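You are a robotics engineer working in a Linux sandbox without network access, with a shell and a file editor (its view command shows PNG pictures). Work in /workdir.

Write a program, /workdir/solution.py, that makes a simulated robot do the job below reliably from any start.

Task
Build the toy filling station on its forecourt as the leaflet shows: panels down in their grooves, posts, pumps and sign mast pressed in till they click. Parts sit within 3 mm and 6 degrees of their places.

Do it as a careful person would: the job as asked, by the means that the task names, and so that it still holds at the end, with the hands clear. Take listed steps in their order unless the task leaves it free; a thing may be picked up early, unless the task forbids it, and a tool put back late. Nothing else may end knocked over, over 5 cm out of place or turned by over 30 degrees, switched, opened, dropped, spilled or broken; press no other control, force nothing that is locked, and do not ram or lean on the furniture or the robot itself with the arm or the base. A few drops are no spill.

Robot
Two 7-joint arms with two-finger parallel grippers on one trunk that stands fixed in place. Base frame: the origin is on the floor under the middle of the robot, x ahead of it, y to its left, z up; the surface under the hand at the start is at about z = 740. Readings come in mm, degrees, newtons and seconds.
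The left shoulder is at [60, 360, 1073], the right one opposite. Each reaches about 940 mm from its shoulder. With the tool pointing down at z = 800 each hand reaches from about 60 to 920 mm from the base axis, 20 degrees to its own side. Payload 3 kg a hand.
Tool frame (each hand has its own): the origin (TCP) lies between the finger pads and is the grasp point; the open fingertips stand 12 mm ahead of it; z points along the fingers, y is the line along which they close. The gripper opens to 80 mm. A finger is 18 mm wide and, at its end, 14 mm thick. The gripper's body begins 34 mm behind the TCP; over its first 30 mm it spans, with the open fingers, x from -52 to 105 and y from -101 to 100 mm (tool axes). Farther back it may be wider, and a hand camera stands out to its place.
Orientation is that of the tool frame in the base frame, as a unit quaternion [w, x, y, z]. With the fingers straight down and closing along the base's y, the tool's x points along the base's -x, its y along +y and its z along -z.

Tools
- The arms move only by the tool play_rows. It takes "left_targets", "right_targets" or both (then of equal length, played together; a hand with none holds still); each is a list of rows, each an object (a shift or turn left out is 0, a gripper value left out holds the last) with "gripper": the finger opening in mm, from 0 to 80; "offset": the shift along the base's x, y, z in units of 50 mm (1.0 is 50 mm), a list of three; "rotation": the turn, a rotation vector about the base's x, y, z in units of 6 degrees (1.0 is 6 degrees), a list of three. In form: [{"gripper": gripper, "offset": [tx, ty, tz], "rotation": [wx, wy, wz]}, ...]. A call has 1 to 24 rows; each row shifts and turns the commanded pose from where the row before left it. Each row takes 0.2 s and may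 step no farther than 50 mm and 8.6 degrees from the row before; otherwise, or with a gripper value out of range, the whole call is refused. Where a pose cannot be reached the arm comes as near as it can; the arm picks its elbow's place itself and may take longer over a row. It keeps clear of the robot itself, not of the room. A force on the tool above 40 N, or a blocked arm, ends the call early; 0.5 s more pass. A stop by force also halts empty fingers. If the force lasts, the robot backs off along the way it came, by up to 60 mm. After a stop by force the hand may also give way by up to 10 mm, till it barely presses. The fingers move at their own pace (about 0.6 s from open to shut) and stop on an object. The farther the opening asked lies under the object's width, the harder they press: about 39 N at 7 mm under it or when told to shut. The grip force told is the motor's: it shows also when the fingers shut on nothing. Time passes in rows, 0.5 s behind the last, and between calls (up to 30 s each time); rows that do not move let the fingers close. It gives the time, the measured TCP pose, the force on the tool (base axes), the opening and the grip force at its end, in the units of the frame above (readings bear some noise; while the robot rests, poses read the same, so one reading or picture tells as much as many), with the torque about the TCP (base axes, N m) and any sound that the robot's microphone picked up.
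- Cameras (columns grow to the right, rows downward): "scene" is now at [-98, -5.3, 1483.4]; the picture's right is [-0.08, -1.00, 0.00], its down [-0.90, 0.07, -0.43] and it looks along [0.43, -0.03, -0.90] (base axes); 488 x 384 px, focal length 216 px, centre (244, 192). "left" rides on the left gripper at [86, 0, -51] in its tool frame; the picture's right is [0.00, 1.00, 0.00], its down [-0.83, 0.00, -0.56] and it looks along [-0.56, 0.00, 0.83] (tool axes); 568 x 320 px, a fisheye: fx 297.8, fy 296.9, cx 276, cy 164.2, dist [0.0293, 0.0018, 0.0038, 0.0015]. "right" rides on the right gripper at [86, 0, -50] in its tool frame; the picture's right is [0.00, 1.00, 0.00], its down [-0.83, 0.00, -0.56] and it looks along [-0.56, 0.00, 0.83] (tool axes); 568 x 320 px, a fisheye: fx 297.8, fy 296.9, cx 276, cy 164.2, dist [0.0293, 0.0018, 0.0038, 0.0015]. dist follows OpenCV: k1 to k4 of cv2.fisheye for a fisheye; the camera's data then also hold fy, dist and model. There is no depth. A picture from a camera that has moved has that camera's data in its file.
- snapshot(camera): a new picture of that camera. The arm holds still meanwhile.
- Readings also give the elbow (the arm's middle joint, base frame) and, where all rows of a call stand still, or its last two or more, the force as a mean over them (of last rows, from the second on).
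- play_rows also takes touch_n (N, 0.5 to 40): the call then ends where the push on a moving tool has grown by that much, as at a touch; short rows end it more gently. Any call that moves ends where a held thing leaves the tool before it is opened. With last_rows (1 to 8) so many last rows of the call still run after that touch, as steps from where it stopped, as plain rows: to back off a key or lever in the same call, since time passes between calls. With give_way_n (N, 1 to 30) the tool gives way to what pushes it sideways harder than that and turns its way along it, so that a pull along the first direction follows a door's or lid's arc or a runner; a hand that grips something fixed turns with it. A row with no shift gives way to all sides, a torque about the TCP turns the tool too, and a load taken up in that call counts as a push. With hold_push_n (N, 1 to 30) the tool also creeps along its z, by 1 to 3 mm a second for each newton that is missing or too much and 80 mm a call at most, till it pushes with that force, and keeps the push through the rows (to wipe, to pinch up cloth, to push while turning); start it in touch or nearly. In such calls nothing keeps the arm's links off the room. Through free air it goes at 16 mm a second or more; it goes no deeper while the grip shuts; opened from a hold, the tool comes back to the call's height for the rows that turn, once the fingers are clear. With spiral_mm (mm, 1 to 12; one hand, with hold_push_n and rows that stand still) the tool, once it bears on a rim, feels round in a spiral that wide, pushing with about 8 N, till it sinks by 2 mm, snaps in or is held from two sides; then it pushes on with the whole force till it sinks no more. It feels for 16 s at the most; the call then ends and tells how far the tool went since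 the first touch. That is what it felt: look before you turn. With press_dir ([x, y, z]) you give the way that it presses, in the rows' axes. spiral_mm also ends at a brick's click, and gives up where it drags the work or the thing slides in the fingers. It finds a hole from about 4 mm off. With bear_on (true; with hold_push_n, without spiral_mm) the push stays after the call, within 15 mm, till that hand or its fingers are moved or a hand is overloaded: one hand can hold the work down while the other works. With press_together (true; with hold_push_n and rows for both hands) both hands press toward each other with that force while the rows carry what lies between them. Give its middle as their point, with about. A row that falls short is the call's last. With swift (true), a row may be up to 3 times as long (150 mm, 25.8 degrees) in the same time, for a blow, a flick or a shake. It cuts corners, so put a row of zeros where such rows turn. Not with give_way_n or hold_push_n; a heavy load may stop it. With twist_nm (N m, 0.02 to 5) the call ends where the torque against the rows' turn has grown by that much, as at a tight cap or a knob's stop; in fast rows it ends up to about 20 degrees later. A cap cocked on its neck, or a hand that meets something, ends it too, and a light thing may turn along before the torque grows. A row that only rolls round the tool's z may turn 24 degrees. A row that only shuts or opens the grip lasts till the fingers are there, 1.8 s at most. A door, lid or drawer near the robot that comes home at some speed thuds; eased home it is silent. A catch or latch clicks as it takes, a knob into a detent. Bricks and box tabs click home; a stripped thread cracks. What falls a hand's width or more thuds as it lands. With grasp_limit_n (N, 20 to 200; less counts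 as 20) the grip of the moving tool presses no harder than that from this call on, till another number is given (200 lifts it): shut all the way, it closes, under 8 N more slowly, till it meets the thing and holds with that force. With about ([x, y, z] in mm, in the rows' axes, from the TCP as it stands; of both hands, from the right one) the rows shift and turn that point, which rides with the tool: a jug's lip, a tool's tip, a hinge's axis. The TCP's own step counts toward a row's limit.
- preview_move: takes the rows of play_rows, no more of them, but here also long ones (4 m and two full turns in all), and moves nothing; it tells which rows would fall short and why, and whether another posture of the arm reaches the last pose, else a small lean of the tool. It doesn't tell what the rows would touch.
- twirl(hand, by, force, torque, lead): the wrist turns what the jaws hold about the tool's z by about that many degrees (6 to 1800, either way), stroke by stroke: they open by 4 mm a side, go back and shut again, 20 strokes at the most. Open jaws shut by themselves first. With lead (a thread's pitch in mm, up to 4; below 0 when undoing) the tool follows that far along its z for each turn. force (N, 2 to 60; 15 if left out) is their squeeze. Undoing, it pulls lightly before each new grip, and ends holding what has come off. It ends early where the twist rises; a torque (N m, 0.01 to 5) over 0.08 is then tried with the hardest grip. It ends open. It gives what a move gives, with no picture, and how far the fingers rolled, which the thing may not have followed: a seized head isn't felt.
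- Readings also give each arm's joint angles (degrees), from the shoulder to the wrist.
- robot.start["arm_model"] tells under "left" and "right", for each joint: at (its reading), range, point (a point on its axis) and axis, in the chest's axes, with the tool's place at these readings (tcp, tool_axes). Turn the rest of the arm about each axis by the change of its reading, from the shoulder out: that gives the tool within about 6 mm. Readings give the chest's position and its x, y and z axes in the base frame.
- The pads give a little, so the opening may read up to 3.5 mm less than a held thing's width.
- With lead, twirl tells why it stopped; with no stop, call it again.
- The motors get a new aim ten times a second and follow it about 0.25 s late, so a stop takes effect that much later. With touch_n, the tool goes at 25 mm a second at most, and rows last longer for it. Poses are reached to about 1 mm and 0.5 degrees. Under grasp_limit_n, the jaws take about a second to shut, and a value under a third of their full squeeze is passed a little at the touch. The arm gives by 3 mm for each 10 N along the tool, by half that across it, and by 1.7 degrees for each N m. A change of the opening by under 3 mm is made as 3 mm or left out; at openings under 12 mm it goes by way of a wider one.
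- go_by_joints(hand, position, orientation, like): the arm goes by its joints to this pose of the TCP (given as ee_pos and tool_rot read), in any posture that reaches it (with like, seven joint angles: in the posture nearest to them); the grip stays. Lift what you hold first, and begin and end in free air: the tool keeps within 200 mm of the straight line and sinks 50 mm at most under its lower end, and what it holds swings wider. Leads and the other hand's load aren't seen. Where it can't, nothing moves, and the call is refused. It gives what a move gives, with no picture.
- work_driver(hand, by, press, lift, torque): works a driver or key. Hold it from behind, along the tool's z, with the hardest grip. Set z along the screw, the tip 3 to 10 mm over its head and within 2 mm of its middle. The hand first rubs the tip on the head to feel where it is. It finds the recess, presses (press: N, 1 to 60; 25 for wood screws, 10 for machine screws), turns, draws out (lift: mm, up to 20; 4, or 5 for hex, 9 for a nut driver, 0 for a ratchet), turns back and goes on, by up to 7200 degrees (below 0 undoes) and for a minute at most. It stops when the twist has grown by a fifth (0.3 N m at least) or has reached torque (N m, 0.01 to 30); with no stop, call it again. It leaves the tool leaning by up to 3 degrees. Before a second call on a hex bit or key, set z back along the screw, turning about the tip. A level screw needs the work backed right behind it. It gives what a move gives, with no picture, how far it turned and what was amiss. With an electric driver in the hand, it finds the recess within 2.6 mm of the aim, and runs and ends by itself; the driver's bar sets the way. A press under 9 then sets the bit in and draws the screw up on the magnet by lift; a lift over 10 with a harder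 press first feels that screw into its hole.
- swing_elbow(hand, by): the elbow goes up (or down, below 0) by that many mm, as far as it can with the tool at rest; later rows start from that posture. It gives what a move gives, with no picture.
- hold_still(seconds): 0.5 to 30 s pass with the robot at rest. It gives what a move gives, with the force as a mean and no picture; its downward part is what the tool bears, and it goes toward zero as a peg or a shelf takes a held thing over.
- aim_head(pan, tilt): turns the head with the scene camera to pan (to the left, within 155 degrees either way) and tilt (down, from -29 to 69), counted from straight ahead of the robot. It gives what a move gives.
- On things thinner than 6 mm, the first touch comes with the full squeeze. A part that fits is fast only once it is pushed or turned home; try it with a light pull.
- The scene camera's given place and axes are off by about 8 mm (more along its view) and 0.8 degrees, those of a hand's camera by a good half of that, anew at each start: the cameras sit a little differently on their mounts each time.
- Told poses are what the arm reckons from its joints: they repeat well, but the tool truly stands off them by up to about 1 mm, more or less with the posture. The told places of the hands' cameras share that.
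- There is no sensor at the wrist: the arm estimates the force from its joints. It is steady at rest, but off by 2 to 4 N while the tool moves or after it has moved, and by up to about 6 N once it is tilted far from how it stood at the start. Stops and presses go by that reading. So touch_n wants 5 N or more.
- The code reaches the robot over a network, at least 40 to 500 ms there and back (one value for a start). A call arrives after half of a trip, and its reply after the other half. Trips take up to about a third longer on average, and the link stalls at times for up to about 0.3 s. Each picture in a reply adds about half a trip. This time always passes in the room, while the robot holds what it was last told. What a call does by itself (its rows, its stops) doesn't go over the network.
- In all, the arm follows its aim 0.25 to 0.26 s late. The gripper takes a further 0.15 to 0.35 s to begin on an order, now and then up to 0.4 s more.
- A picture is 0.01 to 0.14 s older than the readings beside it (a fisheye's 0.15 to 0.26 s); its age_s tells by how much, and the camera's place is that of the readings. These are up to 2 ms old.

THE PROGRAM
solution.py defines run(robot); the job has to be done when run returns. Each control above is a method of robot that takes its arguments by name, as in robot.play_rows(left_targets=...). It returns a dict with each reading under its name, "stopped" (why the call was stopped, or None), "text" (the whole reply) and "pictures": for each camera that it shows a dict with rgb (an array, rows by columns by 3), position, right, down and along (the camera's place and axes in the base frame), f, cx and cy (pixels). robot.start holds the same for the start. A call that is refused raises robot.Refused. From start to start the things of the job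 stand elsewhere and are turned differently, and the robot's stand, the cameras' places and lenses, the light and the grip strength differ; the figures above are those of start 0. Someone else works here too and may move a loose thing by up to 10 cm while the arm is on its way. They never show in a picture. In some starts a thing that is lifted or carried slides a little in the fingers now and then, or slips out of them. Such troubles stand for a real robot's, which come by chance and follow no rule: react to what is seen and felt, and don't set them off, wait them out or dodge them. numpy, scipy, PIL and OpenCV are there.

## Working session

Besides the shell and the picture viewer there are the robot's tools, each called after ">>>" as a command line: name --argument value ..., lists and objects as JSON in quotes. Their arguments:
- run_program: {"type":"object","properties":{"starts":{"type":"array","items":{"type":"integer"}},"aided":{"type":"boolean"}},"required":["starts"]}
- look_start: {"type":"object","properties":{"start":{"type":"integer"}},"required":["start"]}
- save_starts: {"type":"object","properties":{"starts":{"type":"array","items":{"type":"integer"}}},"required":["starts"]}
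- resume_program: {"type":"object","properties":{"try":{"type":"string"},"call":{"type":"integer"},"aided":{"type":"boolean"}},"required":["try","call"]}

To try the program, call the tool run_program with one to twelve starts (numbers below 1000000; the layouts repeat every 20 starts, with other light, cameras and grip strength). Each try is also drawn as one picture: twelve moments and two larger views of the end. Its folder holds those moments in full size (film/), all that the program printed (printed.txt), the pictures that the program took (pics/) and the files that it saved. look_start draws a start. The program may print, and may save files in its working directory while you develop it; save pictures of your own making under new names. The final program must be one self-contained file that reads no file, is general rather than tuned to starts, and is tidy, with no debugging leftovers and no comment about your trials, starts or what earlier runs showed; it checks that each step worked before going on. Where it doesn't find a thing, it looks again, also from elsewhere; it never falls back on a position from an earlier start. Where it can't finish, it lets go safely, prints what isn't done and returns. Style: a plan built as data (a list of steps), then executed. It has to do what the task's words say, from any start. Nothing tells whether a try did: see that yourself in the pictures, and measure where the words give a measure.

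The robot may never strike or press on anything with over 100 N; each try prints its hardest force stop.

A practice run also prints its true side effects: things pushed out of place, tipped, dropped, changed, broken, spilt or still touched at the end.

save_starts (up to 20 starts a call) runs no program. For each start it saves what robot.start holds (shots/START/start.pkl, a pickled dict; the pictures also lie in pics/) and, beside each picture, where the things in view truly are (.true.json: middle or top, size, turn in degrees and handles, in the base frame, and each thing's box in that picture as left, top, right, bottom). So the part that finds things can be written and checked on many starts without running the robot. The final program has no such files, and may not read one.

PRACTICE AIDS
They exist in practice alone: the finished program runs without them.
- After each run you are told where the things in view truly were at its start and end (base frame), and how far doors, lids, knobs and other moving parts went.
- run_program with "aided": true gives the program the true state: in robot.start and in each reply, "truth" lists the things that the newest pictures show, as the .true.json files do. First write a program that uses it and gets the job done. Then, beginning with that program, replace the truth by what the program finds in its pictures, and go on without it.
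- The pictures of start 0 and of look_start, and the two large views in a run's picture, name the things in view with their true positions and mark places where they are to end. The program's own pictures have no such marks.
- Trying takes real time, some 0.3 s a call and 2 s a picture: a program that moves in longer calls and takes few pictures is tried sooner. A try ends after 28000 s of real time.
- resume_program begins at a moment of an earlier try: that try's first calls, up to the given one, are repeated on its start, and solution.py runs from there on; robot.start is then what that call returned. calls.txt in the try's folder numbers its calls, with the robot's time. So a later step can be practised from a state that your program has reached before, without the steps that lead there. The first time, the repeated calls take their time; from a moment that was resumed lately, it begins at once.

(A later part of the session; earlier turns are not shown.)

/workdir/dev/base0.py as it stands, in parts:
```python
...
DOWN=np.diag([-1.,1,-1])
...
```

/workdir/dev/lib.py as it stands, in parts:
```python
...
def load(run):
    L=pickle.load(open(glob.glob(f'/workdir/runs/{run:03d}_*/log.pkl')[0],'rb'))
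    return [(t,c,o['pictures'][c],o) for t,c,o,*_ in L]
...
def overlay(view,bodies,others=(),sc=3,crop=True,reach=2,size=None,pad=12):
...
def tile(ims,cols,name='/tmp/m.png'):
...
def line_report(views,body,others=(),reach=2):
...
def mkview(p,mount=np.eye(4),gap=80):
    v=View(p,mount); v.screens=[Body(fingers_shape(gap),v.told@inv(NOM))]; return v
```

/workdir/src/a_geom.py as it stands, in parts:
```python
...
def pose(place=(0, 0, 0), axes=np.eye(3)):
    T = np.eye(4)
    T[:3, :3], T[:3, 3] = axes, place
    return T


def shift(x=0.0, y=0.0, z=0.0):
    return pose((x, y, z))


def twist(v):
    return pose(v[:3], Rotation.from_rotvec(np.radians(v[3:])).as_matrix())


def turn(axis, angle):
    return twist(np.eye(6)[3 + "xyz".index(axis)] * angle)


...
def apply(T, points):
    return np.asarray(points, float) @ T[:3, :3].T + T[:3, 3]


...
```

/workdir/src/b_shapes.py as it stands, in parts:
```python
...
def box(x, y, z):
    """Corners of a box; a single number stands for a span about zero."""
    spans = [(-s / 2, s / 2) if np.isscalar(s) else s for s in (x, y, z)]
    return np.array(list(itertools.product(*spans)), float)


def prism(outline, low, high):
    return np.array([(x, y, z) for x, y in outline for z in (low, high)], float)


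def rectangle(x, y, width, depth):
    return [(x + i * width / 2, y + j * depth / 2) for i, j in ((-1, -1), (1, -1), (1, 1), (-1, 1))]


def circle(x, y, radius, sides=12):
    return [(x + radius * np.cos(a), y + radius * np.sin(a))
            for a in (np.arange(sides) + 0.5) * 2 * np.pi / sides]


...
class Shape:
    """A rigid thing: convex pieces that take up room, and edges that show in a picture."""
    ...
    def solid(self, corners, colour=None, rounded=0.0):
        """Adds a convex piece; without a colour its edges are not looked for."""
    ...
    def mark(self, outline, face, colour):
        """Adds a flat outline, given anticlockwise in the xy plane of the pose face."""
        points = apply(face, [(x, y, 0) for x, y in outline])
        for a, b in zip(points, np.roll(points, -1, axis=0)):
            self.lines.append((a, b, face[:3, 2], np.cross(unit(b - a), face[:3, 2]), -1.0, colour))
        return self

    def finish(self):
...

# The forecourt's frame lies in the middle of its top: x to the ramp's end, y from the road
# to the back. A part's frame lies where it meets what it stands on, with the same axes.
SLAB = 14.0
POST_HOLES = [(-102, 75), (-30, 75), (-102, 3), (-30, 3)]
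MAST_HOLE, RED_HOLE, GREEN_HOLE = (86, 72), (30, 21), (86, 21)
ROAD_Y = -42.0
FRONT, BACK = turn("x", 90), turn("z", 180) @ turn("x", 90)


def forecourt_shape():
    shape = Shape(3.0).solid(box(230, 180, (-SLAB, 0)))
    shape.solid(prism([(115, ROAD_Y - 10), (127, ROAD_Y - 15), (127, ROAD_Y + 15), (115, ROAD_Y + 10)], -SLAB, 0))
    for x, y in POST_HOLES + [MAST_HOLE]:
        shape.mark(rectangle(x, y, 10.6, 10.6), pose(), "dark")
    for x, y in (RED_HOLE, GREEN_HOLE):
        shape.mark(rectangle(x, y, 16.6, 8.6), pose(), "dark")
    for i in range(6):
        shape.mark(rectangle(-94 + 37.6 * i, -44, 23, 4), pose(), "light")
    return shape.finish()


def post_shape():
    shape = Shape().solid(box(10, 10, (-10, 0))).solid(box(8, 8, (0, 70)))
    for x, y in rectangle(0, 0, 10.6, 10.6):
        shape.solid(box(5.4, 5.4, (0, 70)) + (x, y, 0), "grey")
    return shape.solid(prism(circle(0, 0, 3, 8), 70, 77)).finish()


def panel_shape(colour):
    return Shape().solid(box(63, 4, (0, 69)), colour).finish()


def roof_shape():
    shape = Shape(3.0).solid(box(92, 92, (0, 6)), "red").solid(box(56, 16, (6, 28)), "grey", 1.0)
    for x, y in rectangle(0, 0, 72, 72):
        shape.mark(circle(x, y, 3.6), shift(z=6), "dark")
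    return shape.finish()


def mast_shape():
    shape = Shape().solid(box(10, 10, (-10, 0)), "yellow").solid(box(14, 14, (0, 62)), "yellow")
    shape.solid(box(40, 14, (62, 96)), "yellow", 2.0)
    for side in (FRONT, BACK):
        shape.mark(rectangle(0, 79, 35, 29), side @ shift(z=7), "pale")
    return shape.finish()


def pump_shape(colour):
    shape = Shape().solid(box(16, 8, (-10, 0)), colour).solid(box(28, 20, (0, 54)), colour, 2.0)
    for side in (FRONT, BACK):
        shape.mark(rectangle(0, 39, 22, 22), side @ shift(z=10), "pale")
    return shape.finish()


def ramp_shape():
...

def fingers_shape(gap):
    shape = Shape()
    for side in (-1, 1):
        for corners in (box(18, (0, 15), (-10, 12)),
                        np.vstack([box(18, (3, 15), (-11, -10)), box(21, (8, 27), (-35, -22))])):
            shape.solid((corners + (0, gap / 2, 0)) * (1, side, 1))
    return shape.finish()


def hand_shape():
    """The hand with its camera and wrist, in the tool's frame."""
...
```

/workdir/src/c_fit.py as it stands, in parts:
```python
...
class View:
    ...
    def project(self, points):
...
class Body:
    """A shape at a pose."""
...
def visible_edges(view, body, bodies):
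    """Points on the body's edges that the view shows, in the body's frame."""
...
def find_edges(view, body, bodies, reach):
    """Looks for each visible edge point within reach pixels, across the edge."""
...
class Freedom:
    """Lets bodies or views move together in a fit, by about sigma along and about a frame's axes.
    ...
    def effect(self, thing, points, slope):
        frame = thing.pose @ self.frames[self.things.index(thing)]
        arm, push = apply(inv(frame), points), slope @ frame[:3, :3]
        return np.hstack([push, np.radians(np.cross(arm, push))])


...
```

```bash
cd /workdir; python3 - <<'E'
s=open('src/b_shapes.py').read()
s=s.replace('(86, 72), (30, 21)','(86, 71), (30, 21)').replace('rectangle(-94 + 37.6 * i, -44, 23, 4), pose()','rectangle(-93.6 + 37.64 * i, -44.65, 23.1, 3.9), shift(z=0.4)')
s=s.replace('10.6, 10.6), pose(), "dark")','10.55, 10.55), pose(), "dark")')
open('src/b_shapes.py','w').write(s)
E
cat >> dev/lib.py <<'E'
M0={'right':twist(np.array([-1.59,-1.11,-1.53,0.71,0.62,0.06])),'left':twist(np.array([-1.13,-1.96,6.18,-0.07,-0.11,0.15]))}
def report(views,body,others=(),reach=2):
    rep=line_report(views,body,others,reach); seen=set(body.shape.line)
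    for l in sorted(rep):
        a=rep[l]; ln=body.shape.lines[l]
        if len(a)<4: continue
        if ln[4]<0:
            A=np.c_[a[:,1:4]@ln[2],a[:,1:4]@ln[3]]
        else: A=np.c_[a[:,1:4]@ln[2],a[:,1:4]@ln[3]]
        x=np.linalg.solve(A.T@A+0.03*len(a)*np.eye(2),A.T@a[:,0])
        print(' ',ln[5][:4],np.round((ln[0]+ln[1])/2,1),np.round(ln[2],1),'%.2f'%x[0],np.round(ln[3],1),'%.2f'%x[1],'px %.2f sd %.2f n %d'%(a[:,0].mean(),(a[:,0]-A@x).std(),len(a)))
E
cat > /tmp/a.py <<'E'
exec(open('/workdir/dev/lib.py').read())
L=load(4)
V=[mkview(p,M0[c]) for t,c,p,o in L]
F=Body(forecourt_shape(),shift(455,-10,762)@turn('z',-90))
for v in V: fit([v],[F],[Freedom([v],[.6,.6,.6,.05,.05,.05])],(4,2))
def lying(c,yaw,zc,side=False):  # yaw: direction of part's top
    return shift(*c)@turn('z',yaw-90)@turn('x',-90)@(turn('z',90) if side else np.eye(4))@shift(z=-zc)
parts={'green':(Body(pump_shape('green'),lying((333,-182,758),-10,22)),[3,8,9,10]),
'red':(Body(pump_shape('red'),lying((533,-190,762),93,22,True)),[2,11,12,13,14]),
'mast':(Body(mast_shape(),lying((489,-195,755),112,43)),[2,11,12,13,14]),
'roof':(Body(roof_shape(),shift(485,-409,748)@turn('z',171)),[15,16,17,18]),
'ramp':(Body(ramp_shape(),shift(304,8,748)@turn('z',-175)@shift(x=-28)),[0,3,5,6,7]),
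'post':(Body(post_shape(),shift(360,175,759)),[19,20,21,22]),
'door':(Body(panel_shape('red'),shift(450,200,748)@turn('z',-90)),[19,21,23,24,27]),
}
ims=[]
import sys
for n,(b,idx) in parts.items():
    vs=[V[i] for i in idx]
    oth=[x for x,_ in parts.values() if x is not b]+[F]
    f=Freedom([b],[3,3,3,3,3,3]); js=[Freedom([v],[.2,.2,.2,.03,.03,.03]) for v in vs]
    r=fit(vs,[b],[f]+js,(6,3,2),oth)
    print(n,r,np.round(b.middle,2),np.round(f.shift,2))
    if n in sys.argv: report(vs,b,oth,3); ims+=[overlay(v,[b],oth,sc=3) for v in vs[-3:]]
tile(ims,3)
E
time python3 /tmp/a.py green mast roof ramp >/tmp/o.txt; grep -v '^  ' /tmp/o.txt
```

```text
green [(np.float64(0.5867924528301887), 530)] [ 331.47 -181.91  758.21] [ 0.23 -0.09 -1.52  0.32 -0.11 -2.33]
red [(np.float64(0.698076923076923), 520)] [ 531.98 -189.74  761.46] [ 0.78  0.7   0.32 -0.83 -0.67 -0.86]
mast [(np.float64(0.864244741873805), 1046)] [ 488.   -194.83  754.25] [-0.76  0.87  0.54  0.15 -0.14 -0.4 ]
roof [(np.float64(0.8546583850931677), 805)] [ 484.38 -408.43  764.1 ] [ 0.75 -0.47  2.1  -0.05 -0.21 -0.08]
ramp [(np.float64(0.8008021390374331), 748)] [302.85   7.61 757.71] [ 1.18  0.2  -0.31  0.06 -0.02  0.19]
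post [(np.float64(0.8870292887029289), 478)] [359.29 175.18 791.86] [-0.67  0.08 -0.64 -0.17 -0.06 -0.27]
door [(np.float64(0.700374531835206), 534)] [449.71 199.89 782.69] [ 0.17 -0.04  0.19  0.42 -0.09 -0.06]
(2371, 1780, 3)
real	0m3.134s
user	0m2.599s
sys	0m0.401s
```

View /tmp/m.png

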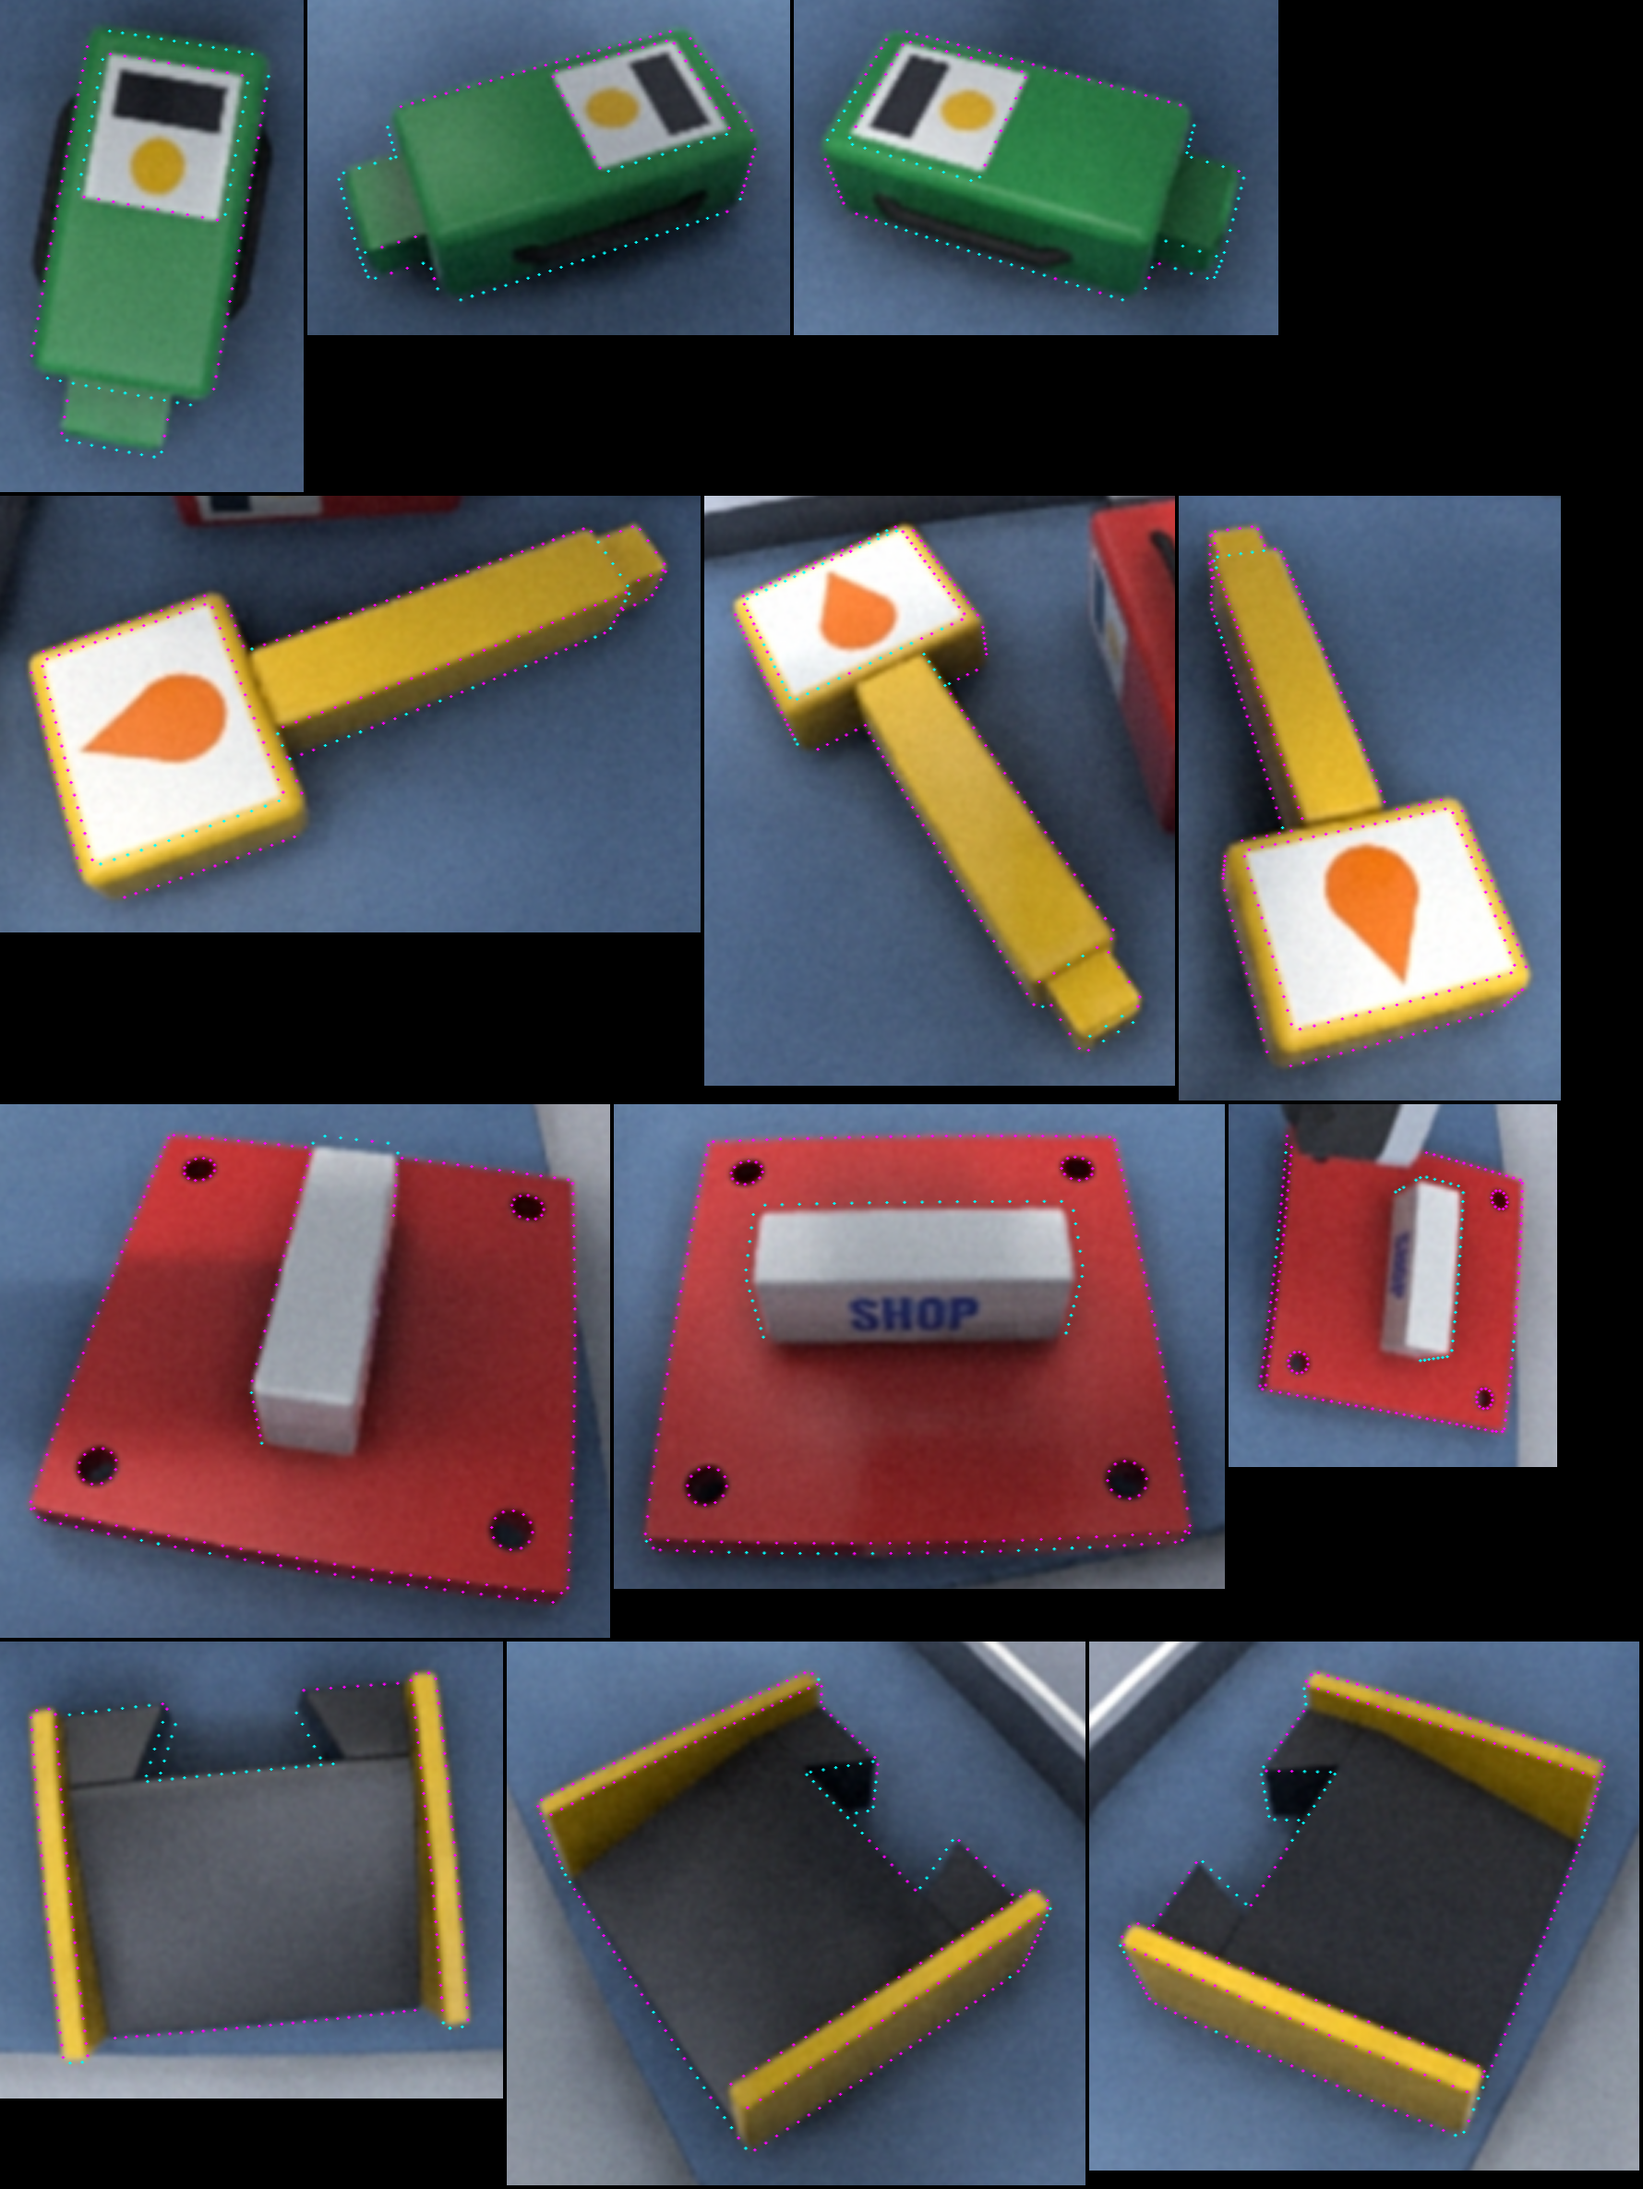

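```bash
cd /workdir; cat >> dev/lib.py <<'E'
def dimfit(build,par,groups,oth=(),iters=5,sig=1.5):
    """groups: list of (body, views)"""
    names=list(par); x=np.array([par[n] for n in names],float); x0=x.copy()
    for it in range(iters):
        reach=4 if it<2 else 2
        rows=[];res=[];wts=[]
        for gi,(b,vs,arg) in enumerate(groups):
            b.shape=build(arg,**dict(zip(names,x)))
            fit(vs,[b],[Freedom([b],[2,2,2,2,2,2])],(reach,),oth)
            pert=[Body(build(arg,**dict(zip(names,x+0.002*d))),b.pose) for d in np.eye(len(x))]
            for v in vs:
                e=find_edges(v,b,[b,*oth],reach)
                if not e: continue
                P=apply(b.pose,e['point']); pix=v.project(P); J=np.zeros((len(P),len(x)+6*len(groups)))
                for k,pb in enumerate(pert):
                    q=visible_edges(v,pb,[pb,*oth])['point']
                    dd=norm(q[None]-e['point'][:,None],axis=2); q=q[dd.argmin(1)]
                    J[:,k]=np.where(dd.min(1)<0.01,((v.project(apply(b.pose,q))-pix)*e['across']).sum(1)/0.002,0)
                sl=np.stack([((v.project(P+0.1*d)-pix)*e['across']).sum(1)/.1 for d in np.eye(3)],1)
                J[:,len(x)+6*gi:len(x)+6*gi+6]=Freedom([b],[1]*6).effect(b,P,sl)
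                rows.append(J);res.append(e['offset']);wts.append(e['weight']/(1+(e['offset']/(reach*.5))**2)/.3**2)
        J=np.vstack(rows);r=np.concatenate(res);w=np.concatenate(wts)
        H=J.T@(J*w[:,None])+np.eye(J.shape[1])/sig**2; g=J.T@(r*w); g[:len(x)]-=(x-x0)/sig**2
        d=np.linalg.solve(H,g); x+=d[:len(x)]
    print({n:(round(float(a),2),round(float(s),2)) for n,a,s in zip(names,x,np.sqrt(np.diag(inv(H))))},'rms',np.sqrt((w*r*r).sum()/w.sum()).round(2),[np.round(b.middle,2) for b,_,_ in groups],[np.round(b.pose[:3,3],2) for b,_,_ in groups])
def lying(c,yaw,zc,side=False):  # yaw: direction of part's top
    return shift(*c)@turn('z',yaw-90)@turn('x',-90)@(turn('z',90) if side else np.eye(4))@shift(z=-zc)
E
cat > /tmp/a.py <<'E'
exec(open('/workdir/dev/lib.py').read())
L=load(4)
V=[mkview(p,M0[c]) for t,c,p,o in L]
F=Body(forecourt_shape(),shift(455,-10,762)@turn('z',-90))
for v in V: fit([v],[F],[Freedom([v],[.6,.6,.6,.05,.05,.05])],(4,2))
W=lambda idx:[V[i] for i in idx]
def pump(colour,w,d,h,r,pw,pd,pl,lw,lh,lz,lo):
    s=Shape().solid(box(pw,pd,(-pl,0)),colour).solid(box(w,d,(0,h)),colour,r)
    for side in (FRONT,BACK): s.mark(rectangle(0,lz,lw,lh),side@shift(z=d/2+lo),'pale')
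    return s.finish()
dimfit(pump,dict(w=28,d=20,h=53.5,r=2,pw=16,pd=8,pl=10,lw=20,lh=22,lz=39,lo=.1),[(Body(None,lying((332,-182,758),-12,22)),W([0,3,8,9,10,18]),'green'),(Body(None,lying((532.5,-190,762),93,22,True)),W([0,2,4,11,12,13,14]),'red')],[F])
def mast(c,pw,pl,w,h0,hw,hd,h1,r,lw,lh,lz,lo):
    s=Shape().solid(box(pw,pw,(-pl,0)),c).solid(box(w,w,(0,h0)),c).solid(box(hw,hd,(h0,h1)),c,r)
    for side in (FRONT,BACK): s.mark(rectangle(0,lz,lw,lh),side@shift(z=hd/2+lo),'pale')
    return s.finish()
dimfit(mast,dict(pw=10,pl=10,w=14,h0=62,hw=40,hd=14,h1=96,r=2,lw=35,lh=29,lz=79,lo=.1),[(Body(None,lying((488.5,-195,755),112,43)),W([0,2,4,11,12,13,14,18]),'yellow')],[F])
def roof(c,w,t,sw,sd,sh,hr,hs):
    s=Shape(3.).solid(box(w,w,(0,t)),'red').solid(box(sw,sd,(t,sh)),'grey',1.)
    for x,y in rectangle(0,0,hs,hs): s.mark(circle(x,y,hr),shift(z=t),'dark')
    return s.finish()
dimfit(roof,dict(w=92,t=6,sw=54,sd=16,sh=26,hr=3.6,hs=72),[(Body(None,shift(484.4,-408.4,749)@turn('z',171)),W([15,16,17,18]),0)],[F])
def ramp(c,x0,x1,y0,y1,h,n0,n1,nd,top,low,k0):
    s=Shape()
    for side in (-1,1):
        s.solid(box((x0,x1),(y0,y1),(0,h))*(1,side,1),'yellow')
        s.solid(prism([(k0,n0),(nd,n1),(nd,y0),(k0,y0)],0,top)*(1,side,1),'black')
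    sl=[(x,y,z) for x,z in ((nd,0),(56,0),(56,low),(nd,top)) for y in (-y0,y0)]
    return s.solid(np.array(sl,float),'black').finish()
dimfit(ramp,dict(x0=0.2,x1=55.8,y0=28,y1=32,h=20,n0=11,n1=16,nd=12.5,top=14,low=1,k0=0),[(Body(None,shift(303,7.6,748)@turn('z',-175)@shift(x=-28)),W([0,3,4,5,6,7,20]),0)],[F])
def post(c,w,g,h):
    s=Shape().solid(box(10,10,(-10,0))).solid(box(8,8,(0,h)))
    for x,y in rectangle(0,0,(w+g)/2,(w+g)/2): s.solid(box((w-g)/2,(w-g)/2,(0,h))+(x,y,0),'grey')
    return s.solid(prism(circle(0,0,3,8),h,77)).finish()
dimfit(post,dict(w=16,g=5.2,h=70),[(Body(None,shift(359.5,y,759)),W([19,20,21,22]),0) for y in (175,230)],[F])
def panel(c,w,t,h): return Shape().solid(box(w,t,(0,h)),c).finish()
dimfit(panel,dict(w=63,t=4,h=69),[(Body(None,shift(535,200,748)@turn('z',-90)),W([0,1,19,23,25,26,27]),'yellow')],[F])
V8=[mkview(p,M0[c]) for t,c,p,o in load(8)[:24]]
for v in V8: fit([v],[F],[Freedom([v],[.6,.6,.6,.05,.05,.05])],(4,2))
def court(c,x0,x1,y0,y1,ty,t0,t1,td):
    s=forecourt_shape(); s2=Shape(3.).solid(box((x0,x1),(y0,y1),(-SLAB,0)),'grey').solid(prism([(x1,ty-t0),(td,ty-t1),(td,ty+t1),(x1,ty+t0)],-SLAB,0),'grey')
    s2.lines+=s.lines; return s2.finish()
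dimfit(court,dict(x0=-115,x1=115,y0=-90,y1=90,ty=-42,t0=10,t1=15,td=127),[(Body(None,F.pose.copy()),W([0,1,2,3,4,11,13,14])+V8[:12],0)],iters=4)
E
time python3 /tmp/a.py
```

```text
{'w': (27.86, 0.15), 'd': (19.65, 0.14), 'h': (53.62, 0.1), 'r': (2.4, 0.24), 'pw': (15.85, 0.11), 'pd': (7.96, 0.1), 'pl': (9.68, 0.07), 'lw': (20.16, 0.07), 'lh': (22.18, 0.06), 'lz': (37.81, 0.07), 'lo': (0.41, 0.1)} rms 0.51 [array([ 332.27, -182.2 ,  758.67]), array([ 531.94, -189.6 ,  761.73])] [array([ 310.6 , -178.51,  758.85]), array([ 533.18, -211.54,  761.78])]
{'pw': (10.03, 0.07), 'pl': (9.58, 0.11), 'w': (13.44, 0.04), 'h0': (61.74, 0.11), 'hw': (39.83, 0.09), 'hd': (14.82, 0.3), 'h1': (95.69, 0.1), 'r': (2.79, 0.26), 'lw': (34.28, 0.05), 'lh': (28.26, 0.06), 'lz': (78.77, 0.09), 'lo': (-0.03, 0.16)} rms 0.44 [array([ 487.99, -194.77,  754.98])] [array([ 504.22, -234.65,  754.79])]
{'w': (92.07, 0.05), 't': (7.78, 0.2), 'sw': (53.76, 0.11), 'sd': (15.92, 0.08), 'sh': (27.92, 0.22), 'hr': (3.7, 0.02), 'hs': (72.14, 0.04)} rms 0.58 [array([ 484.2 , -408.22,  762.38])] [array([ 484.17, -408.25,  748.43])]
{'x0': (1.04, 0.07), 'x1': (55.8, 0.07), 'y0': (28.07, 0.03), 'y1': (31.78, 0.03), 'h': (19.47, 0.08), 'n0': (11.25, 0.08), 'n1': (16.83, 0.14), 'nd': (12.83, 0.09), 'top': (13.46, 0.11), 'low': (-3.01, 0.28), 'k0': (0.83, 0.07)} rms 0.39 [array([302.72,   7.54, 756.89])] [array([330.97,  10.1 , 748.56])]
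{'w': (16.1, 0.03), 'g': (4.83, 0.05), 'h': (68.78, 0.12)} rms 0.45 [array([359.45, 175.15, 792.45]), array([359.55, 230.23, 792.74])] [array([359.48, 175.05, 758.95]), array([359.72, 230.16, 759.24])]
{'w': (62.78, 0.07), 't': (4.11, 0.05), 'h': (67.91, 0.2)} rms 0.33 [array([534.32, 199.92, 783.05])] [array([534.2 , 199.83, 749.08])]
{'x0': (-114.96, 0.03), 'x1': (114.79, 0.02), 'y0': (-90.96, 0.02), 'y1': (88.91, 0.02), 'ty': (-42.79, 0.04), 't0': (9.46, 0.09), 't1': (15.36, 0.05), 'td': (126.08, 0.04)} rms 0.25 [array([453.98, -15.58, 755.01])] [array([455.  , -10.  , 762.01])]
real	0m23.824s
user	0m23.292s
sys	0m0.388s
```

```bash
cd /workdir; python3 - <<'E'
s=open('src/b_shapes.py').read()
i=s.index("# The forecourt's frame")
s=s[:i]+'''# The forecourt's frame lies in the middle of its top: x to the ramp's end, y from the road
# to the back. A part's frame lies where it meets what it stands on, with the same axes.
SLAB, BOARD = 14.0, 8.0
POST_HEIGHT, PEG = 69.0, 9.7
POST_HOLES = [(-102, 76), (-30, 76), (-102, 4), (-30, 4)]
MAST_HOLE, RED_HOLE, GREEN_HOLE = (86, 72), (30, 22), (86, 22)
TAB_Y = -41.9
POST_HOLDERS = [(-185 - 55 * i, -95) for i in range(4)]
PANEL_HOLDERS = [(-210, 80), (-310, -5), (-210, -5)]
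FRONT, BACK = turn("x", 90), turn("z", 180) @ turn("x", 90)


def forecourt_shape():
    shape = Shape(3.0).solid(box(229.8, 179.9, (-SLAB, 0)), "grey")
    shape.solid(prism([(114.9, TAB_Y - 9.6), (126.3, TAB_Y - 15.4), (126.3, TAB_Y + 15.4),
                       (114.9, TAB_Y + 9.6)], -SLAB, 0), "grey")
    shape.lines = [line for line in shape.lines if line[0][2] == line[1][2] == 0]
    for x, y in POST_HOLES + [MAST_HOLE]:
        shape.mark(rectangle(x, y, 10.55, 10.55), pose(), "dark")
    for x, y in (RED_HOLE, GREEN_HOLE):
        shape.mark(rectangle(x, y, 16.6, 8.6), pose(), "dark")
    for i in range(6):
        shape.mark(rectangle(-93.6 + 37.64 * i, -43.65, 23.1, 3.9), shift(z=0.4), "light")
    return shape.finish()


def holders_shape():
    """The sockets, clips and corner brackets on the kit's board."""
    shape = Shape()
    for x, y in POST_HOLDERS:
        shape.solid(box(21, 21, (-SLAB, -3)) + (x, y, 0))
    for (x, y), side in itertools.product(PANEL_HOLDERS, (-22, 22)):
        shape.solid(box(12, 19, (-SLAB, 2)) + (x + side, y, 0))
    for x, y, width, depth in ((250, 80, 21, 21), (250, -115, 27, 19), (320, -115, 27, 19)):
        shape.solid(box(width, depth, (-SLAB, -3)) + (x, y, 0))
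    for x, y in rectangle(0, 0, 219, 169):
        shape.solid(box(21, 21, (-SLAB, -6)) + (x, y, 0))
    return shape.finish()


def post_shape():
    shape = Shape().solid(box(10, 10, (-PEG, 0))).solid(box(8, 8, (0, POST_HEIGHT)))
    for x, y in rectangle(0, 0, 10.45, 10.45):
        shape.solid(box(5.6, 5.6, (0, POST_HEIGHT)) + (x, y, 0), "grey")
    return shape.solid(prism(circle(0, 0, 3.2, 8), POST_HEIGHT, 77)).finish()


def panel_shape(colour):
    return Shape().solid(box(62.8, 4, (0, 68.8)), colour).finish()


def roof_shape():
    shape = Shape(3.0).solid(box(92, 92, (0, 8)), "red").solid(box(53.8, 15.9, (8, 28)), "grey", 1.0)
    for x, y in rectangle(0, 0, 72, 72):
        shape.mark(circle(x, y, 3.7), shift(z=8), "dark")
    return shape.finish()


def mast_shape():
    shape = Shape().solid(box(10, 10, (-PEG, 0)), "yellow").solid(box(13.5, 13.5, (0, 61.8)), "yellow")
    shape.solid(box(39.8, 14.2, (61.8, 95.7)), "yellow", 2.5)
    for side in (FRONT, BACK):
        shape.mark(rectangle(0, 78.8, 34.25, 28.25), side @ shift(z=7.35), "pale")
    return shape.finish()


def pump_shape(colour):
    shape = Shape().solid(box(15.85, 7.95, (-PEG, 0)), colour).solid(box(27.85, 19.7, (0, 53.65)), colour, 2.4)
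    for side in (FRONT, BACK):
        shape.mark(rectangle(0, 37.85, 20.15, 22.15), side @ shift(z=10.25), "pale")
    return shape.finish()


def ramp_shape():
    shape = Shape()
    for side in (-1, 1):
        shape.solid(box((0.3, 55.1), (28.05, 31.8), (0, 20)) * (1, side, 1), "yellow")
        shape.solid(prism([(0.1, 11.25), (12.1, 16.8), (12.1, 28.05), (0.1, 28.05)], 0, SLAB) * (1, side, 1),
                    "black")
    slope = [(x, y, z) for x, z in ((12.1, 0), (49, 0), (12.1, SLAB)) for y in (-28.05, 28.05)]
    return shape.solid(np.array(slope, float), "black").finish()


'''+s[s.index('def fingers_shape'):]
open('src/b_shapes.py','w').write(s)
E
cat >> dev/lib.py <<'E'
def wire(view,body,im,sc,col=(255,0,255)):
    for c,pl in zip(body.shape.pieces,body.shape.planes):
        on=np.abs(c@pl[:,:3].T+pl[:,3])<0.01
        for i,j in itertools.combinations(range(len(pl)),2):
            e=c[on[:,i]&on[:,j]]
            if len(e)==2:
                p=view.project(apply(body.pose,np.linspace(e[0],e[1],8)))
                if np.abs(p).max()<3000: cv2.polylines(im,[np.round(((p+.5)*sc-.5)*16).astype(np.int32)],False,col,1,cv2.LINE_AA,4)
def big(view,sc): return cv2.resize(view.rgb,None,fx=sc,fy=sc,interpolation=cv2.INTER_CUBIC).clip(0,255).astype(np.uint8)
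E
cat > /tmp/a.py <<'E'
exec(open('/workdir/dev/lib.py').read())
L=load(4)
V=[mkview(p,M0[c]) for t,c,p,o in L]
F=Body(forecourt_shape(),shift(455,-10,762)@turn('z',-90))
for v in V: fit([v],[F],[Freedom([v],[.6,.6,.6,.05,.05,.05])],(4,2))
H=Body(holders_shape(),F.pose)
ims=[]
for i in (18,8,21):
    im=big(V[i],1.6); wire(V[i],H,im,1.6); ims.append(im[::-1,::-1])
L=load(5)
for i,yaw,g in ((7,-90,80),(9,-90,20),(10,0,20)):
    v=mkview(L[i][2],M0['left']); T=shift(479.5,-129.7,919.8)@turn('z',yaw)@DOWN
    im=big(v,1.6); wire(v,Body(hand_shape(),T),im,1.6); wire(v,Body(fingers_shape(g),T),im,1.6,(0,255,0)); ims.append(im[::-1,::-1])
tile(ims,2)
E
python3 /tmp/a.py
```

```text
(1548, 1826, 3)
```

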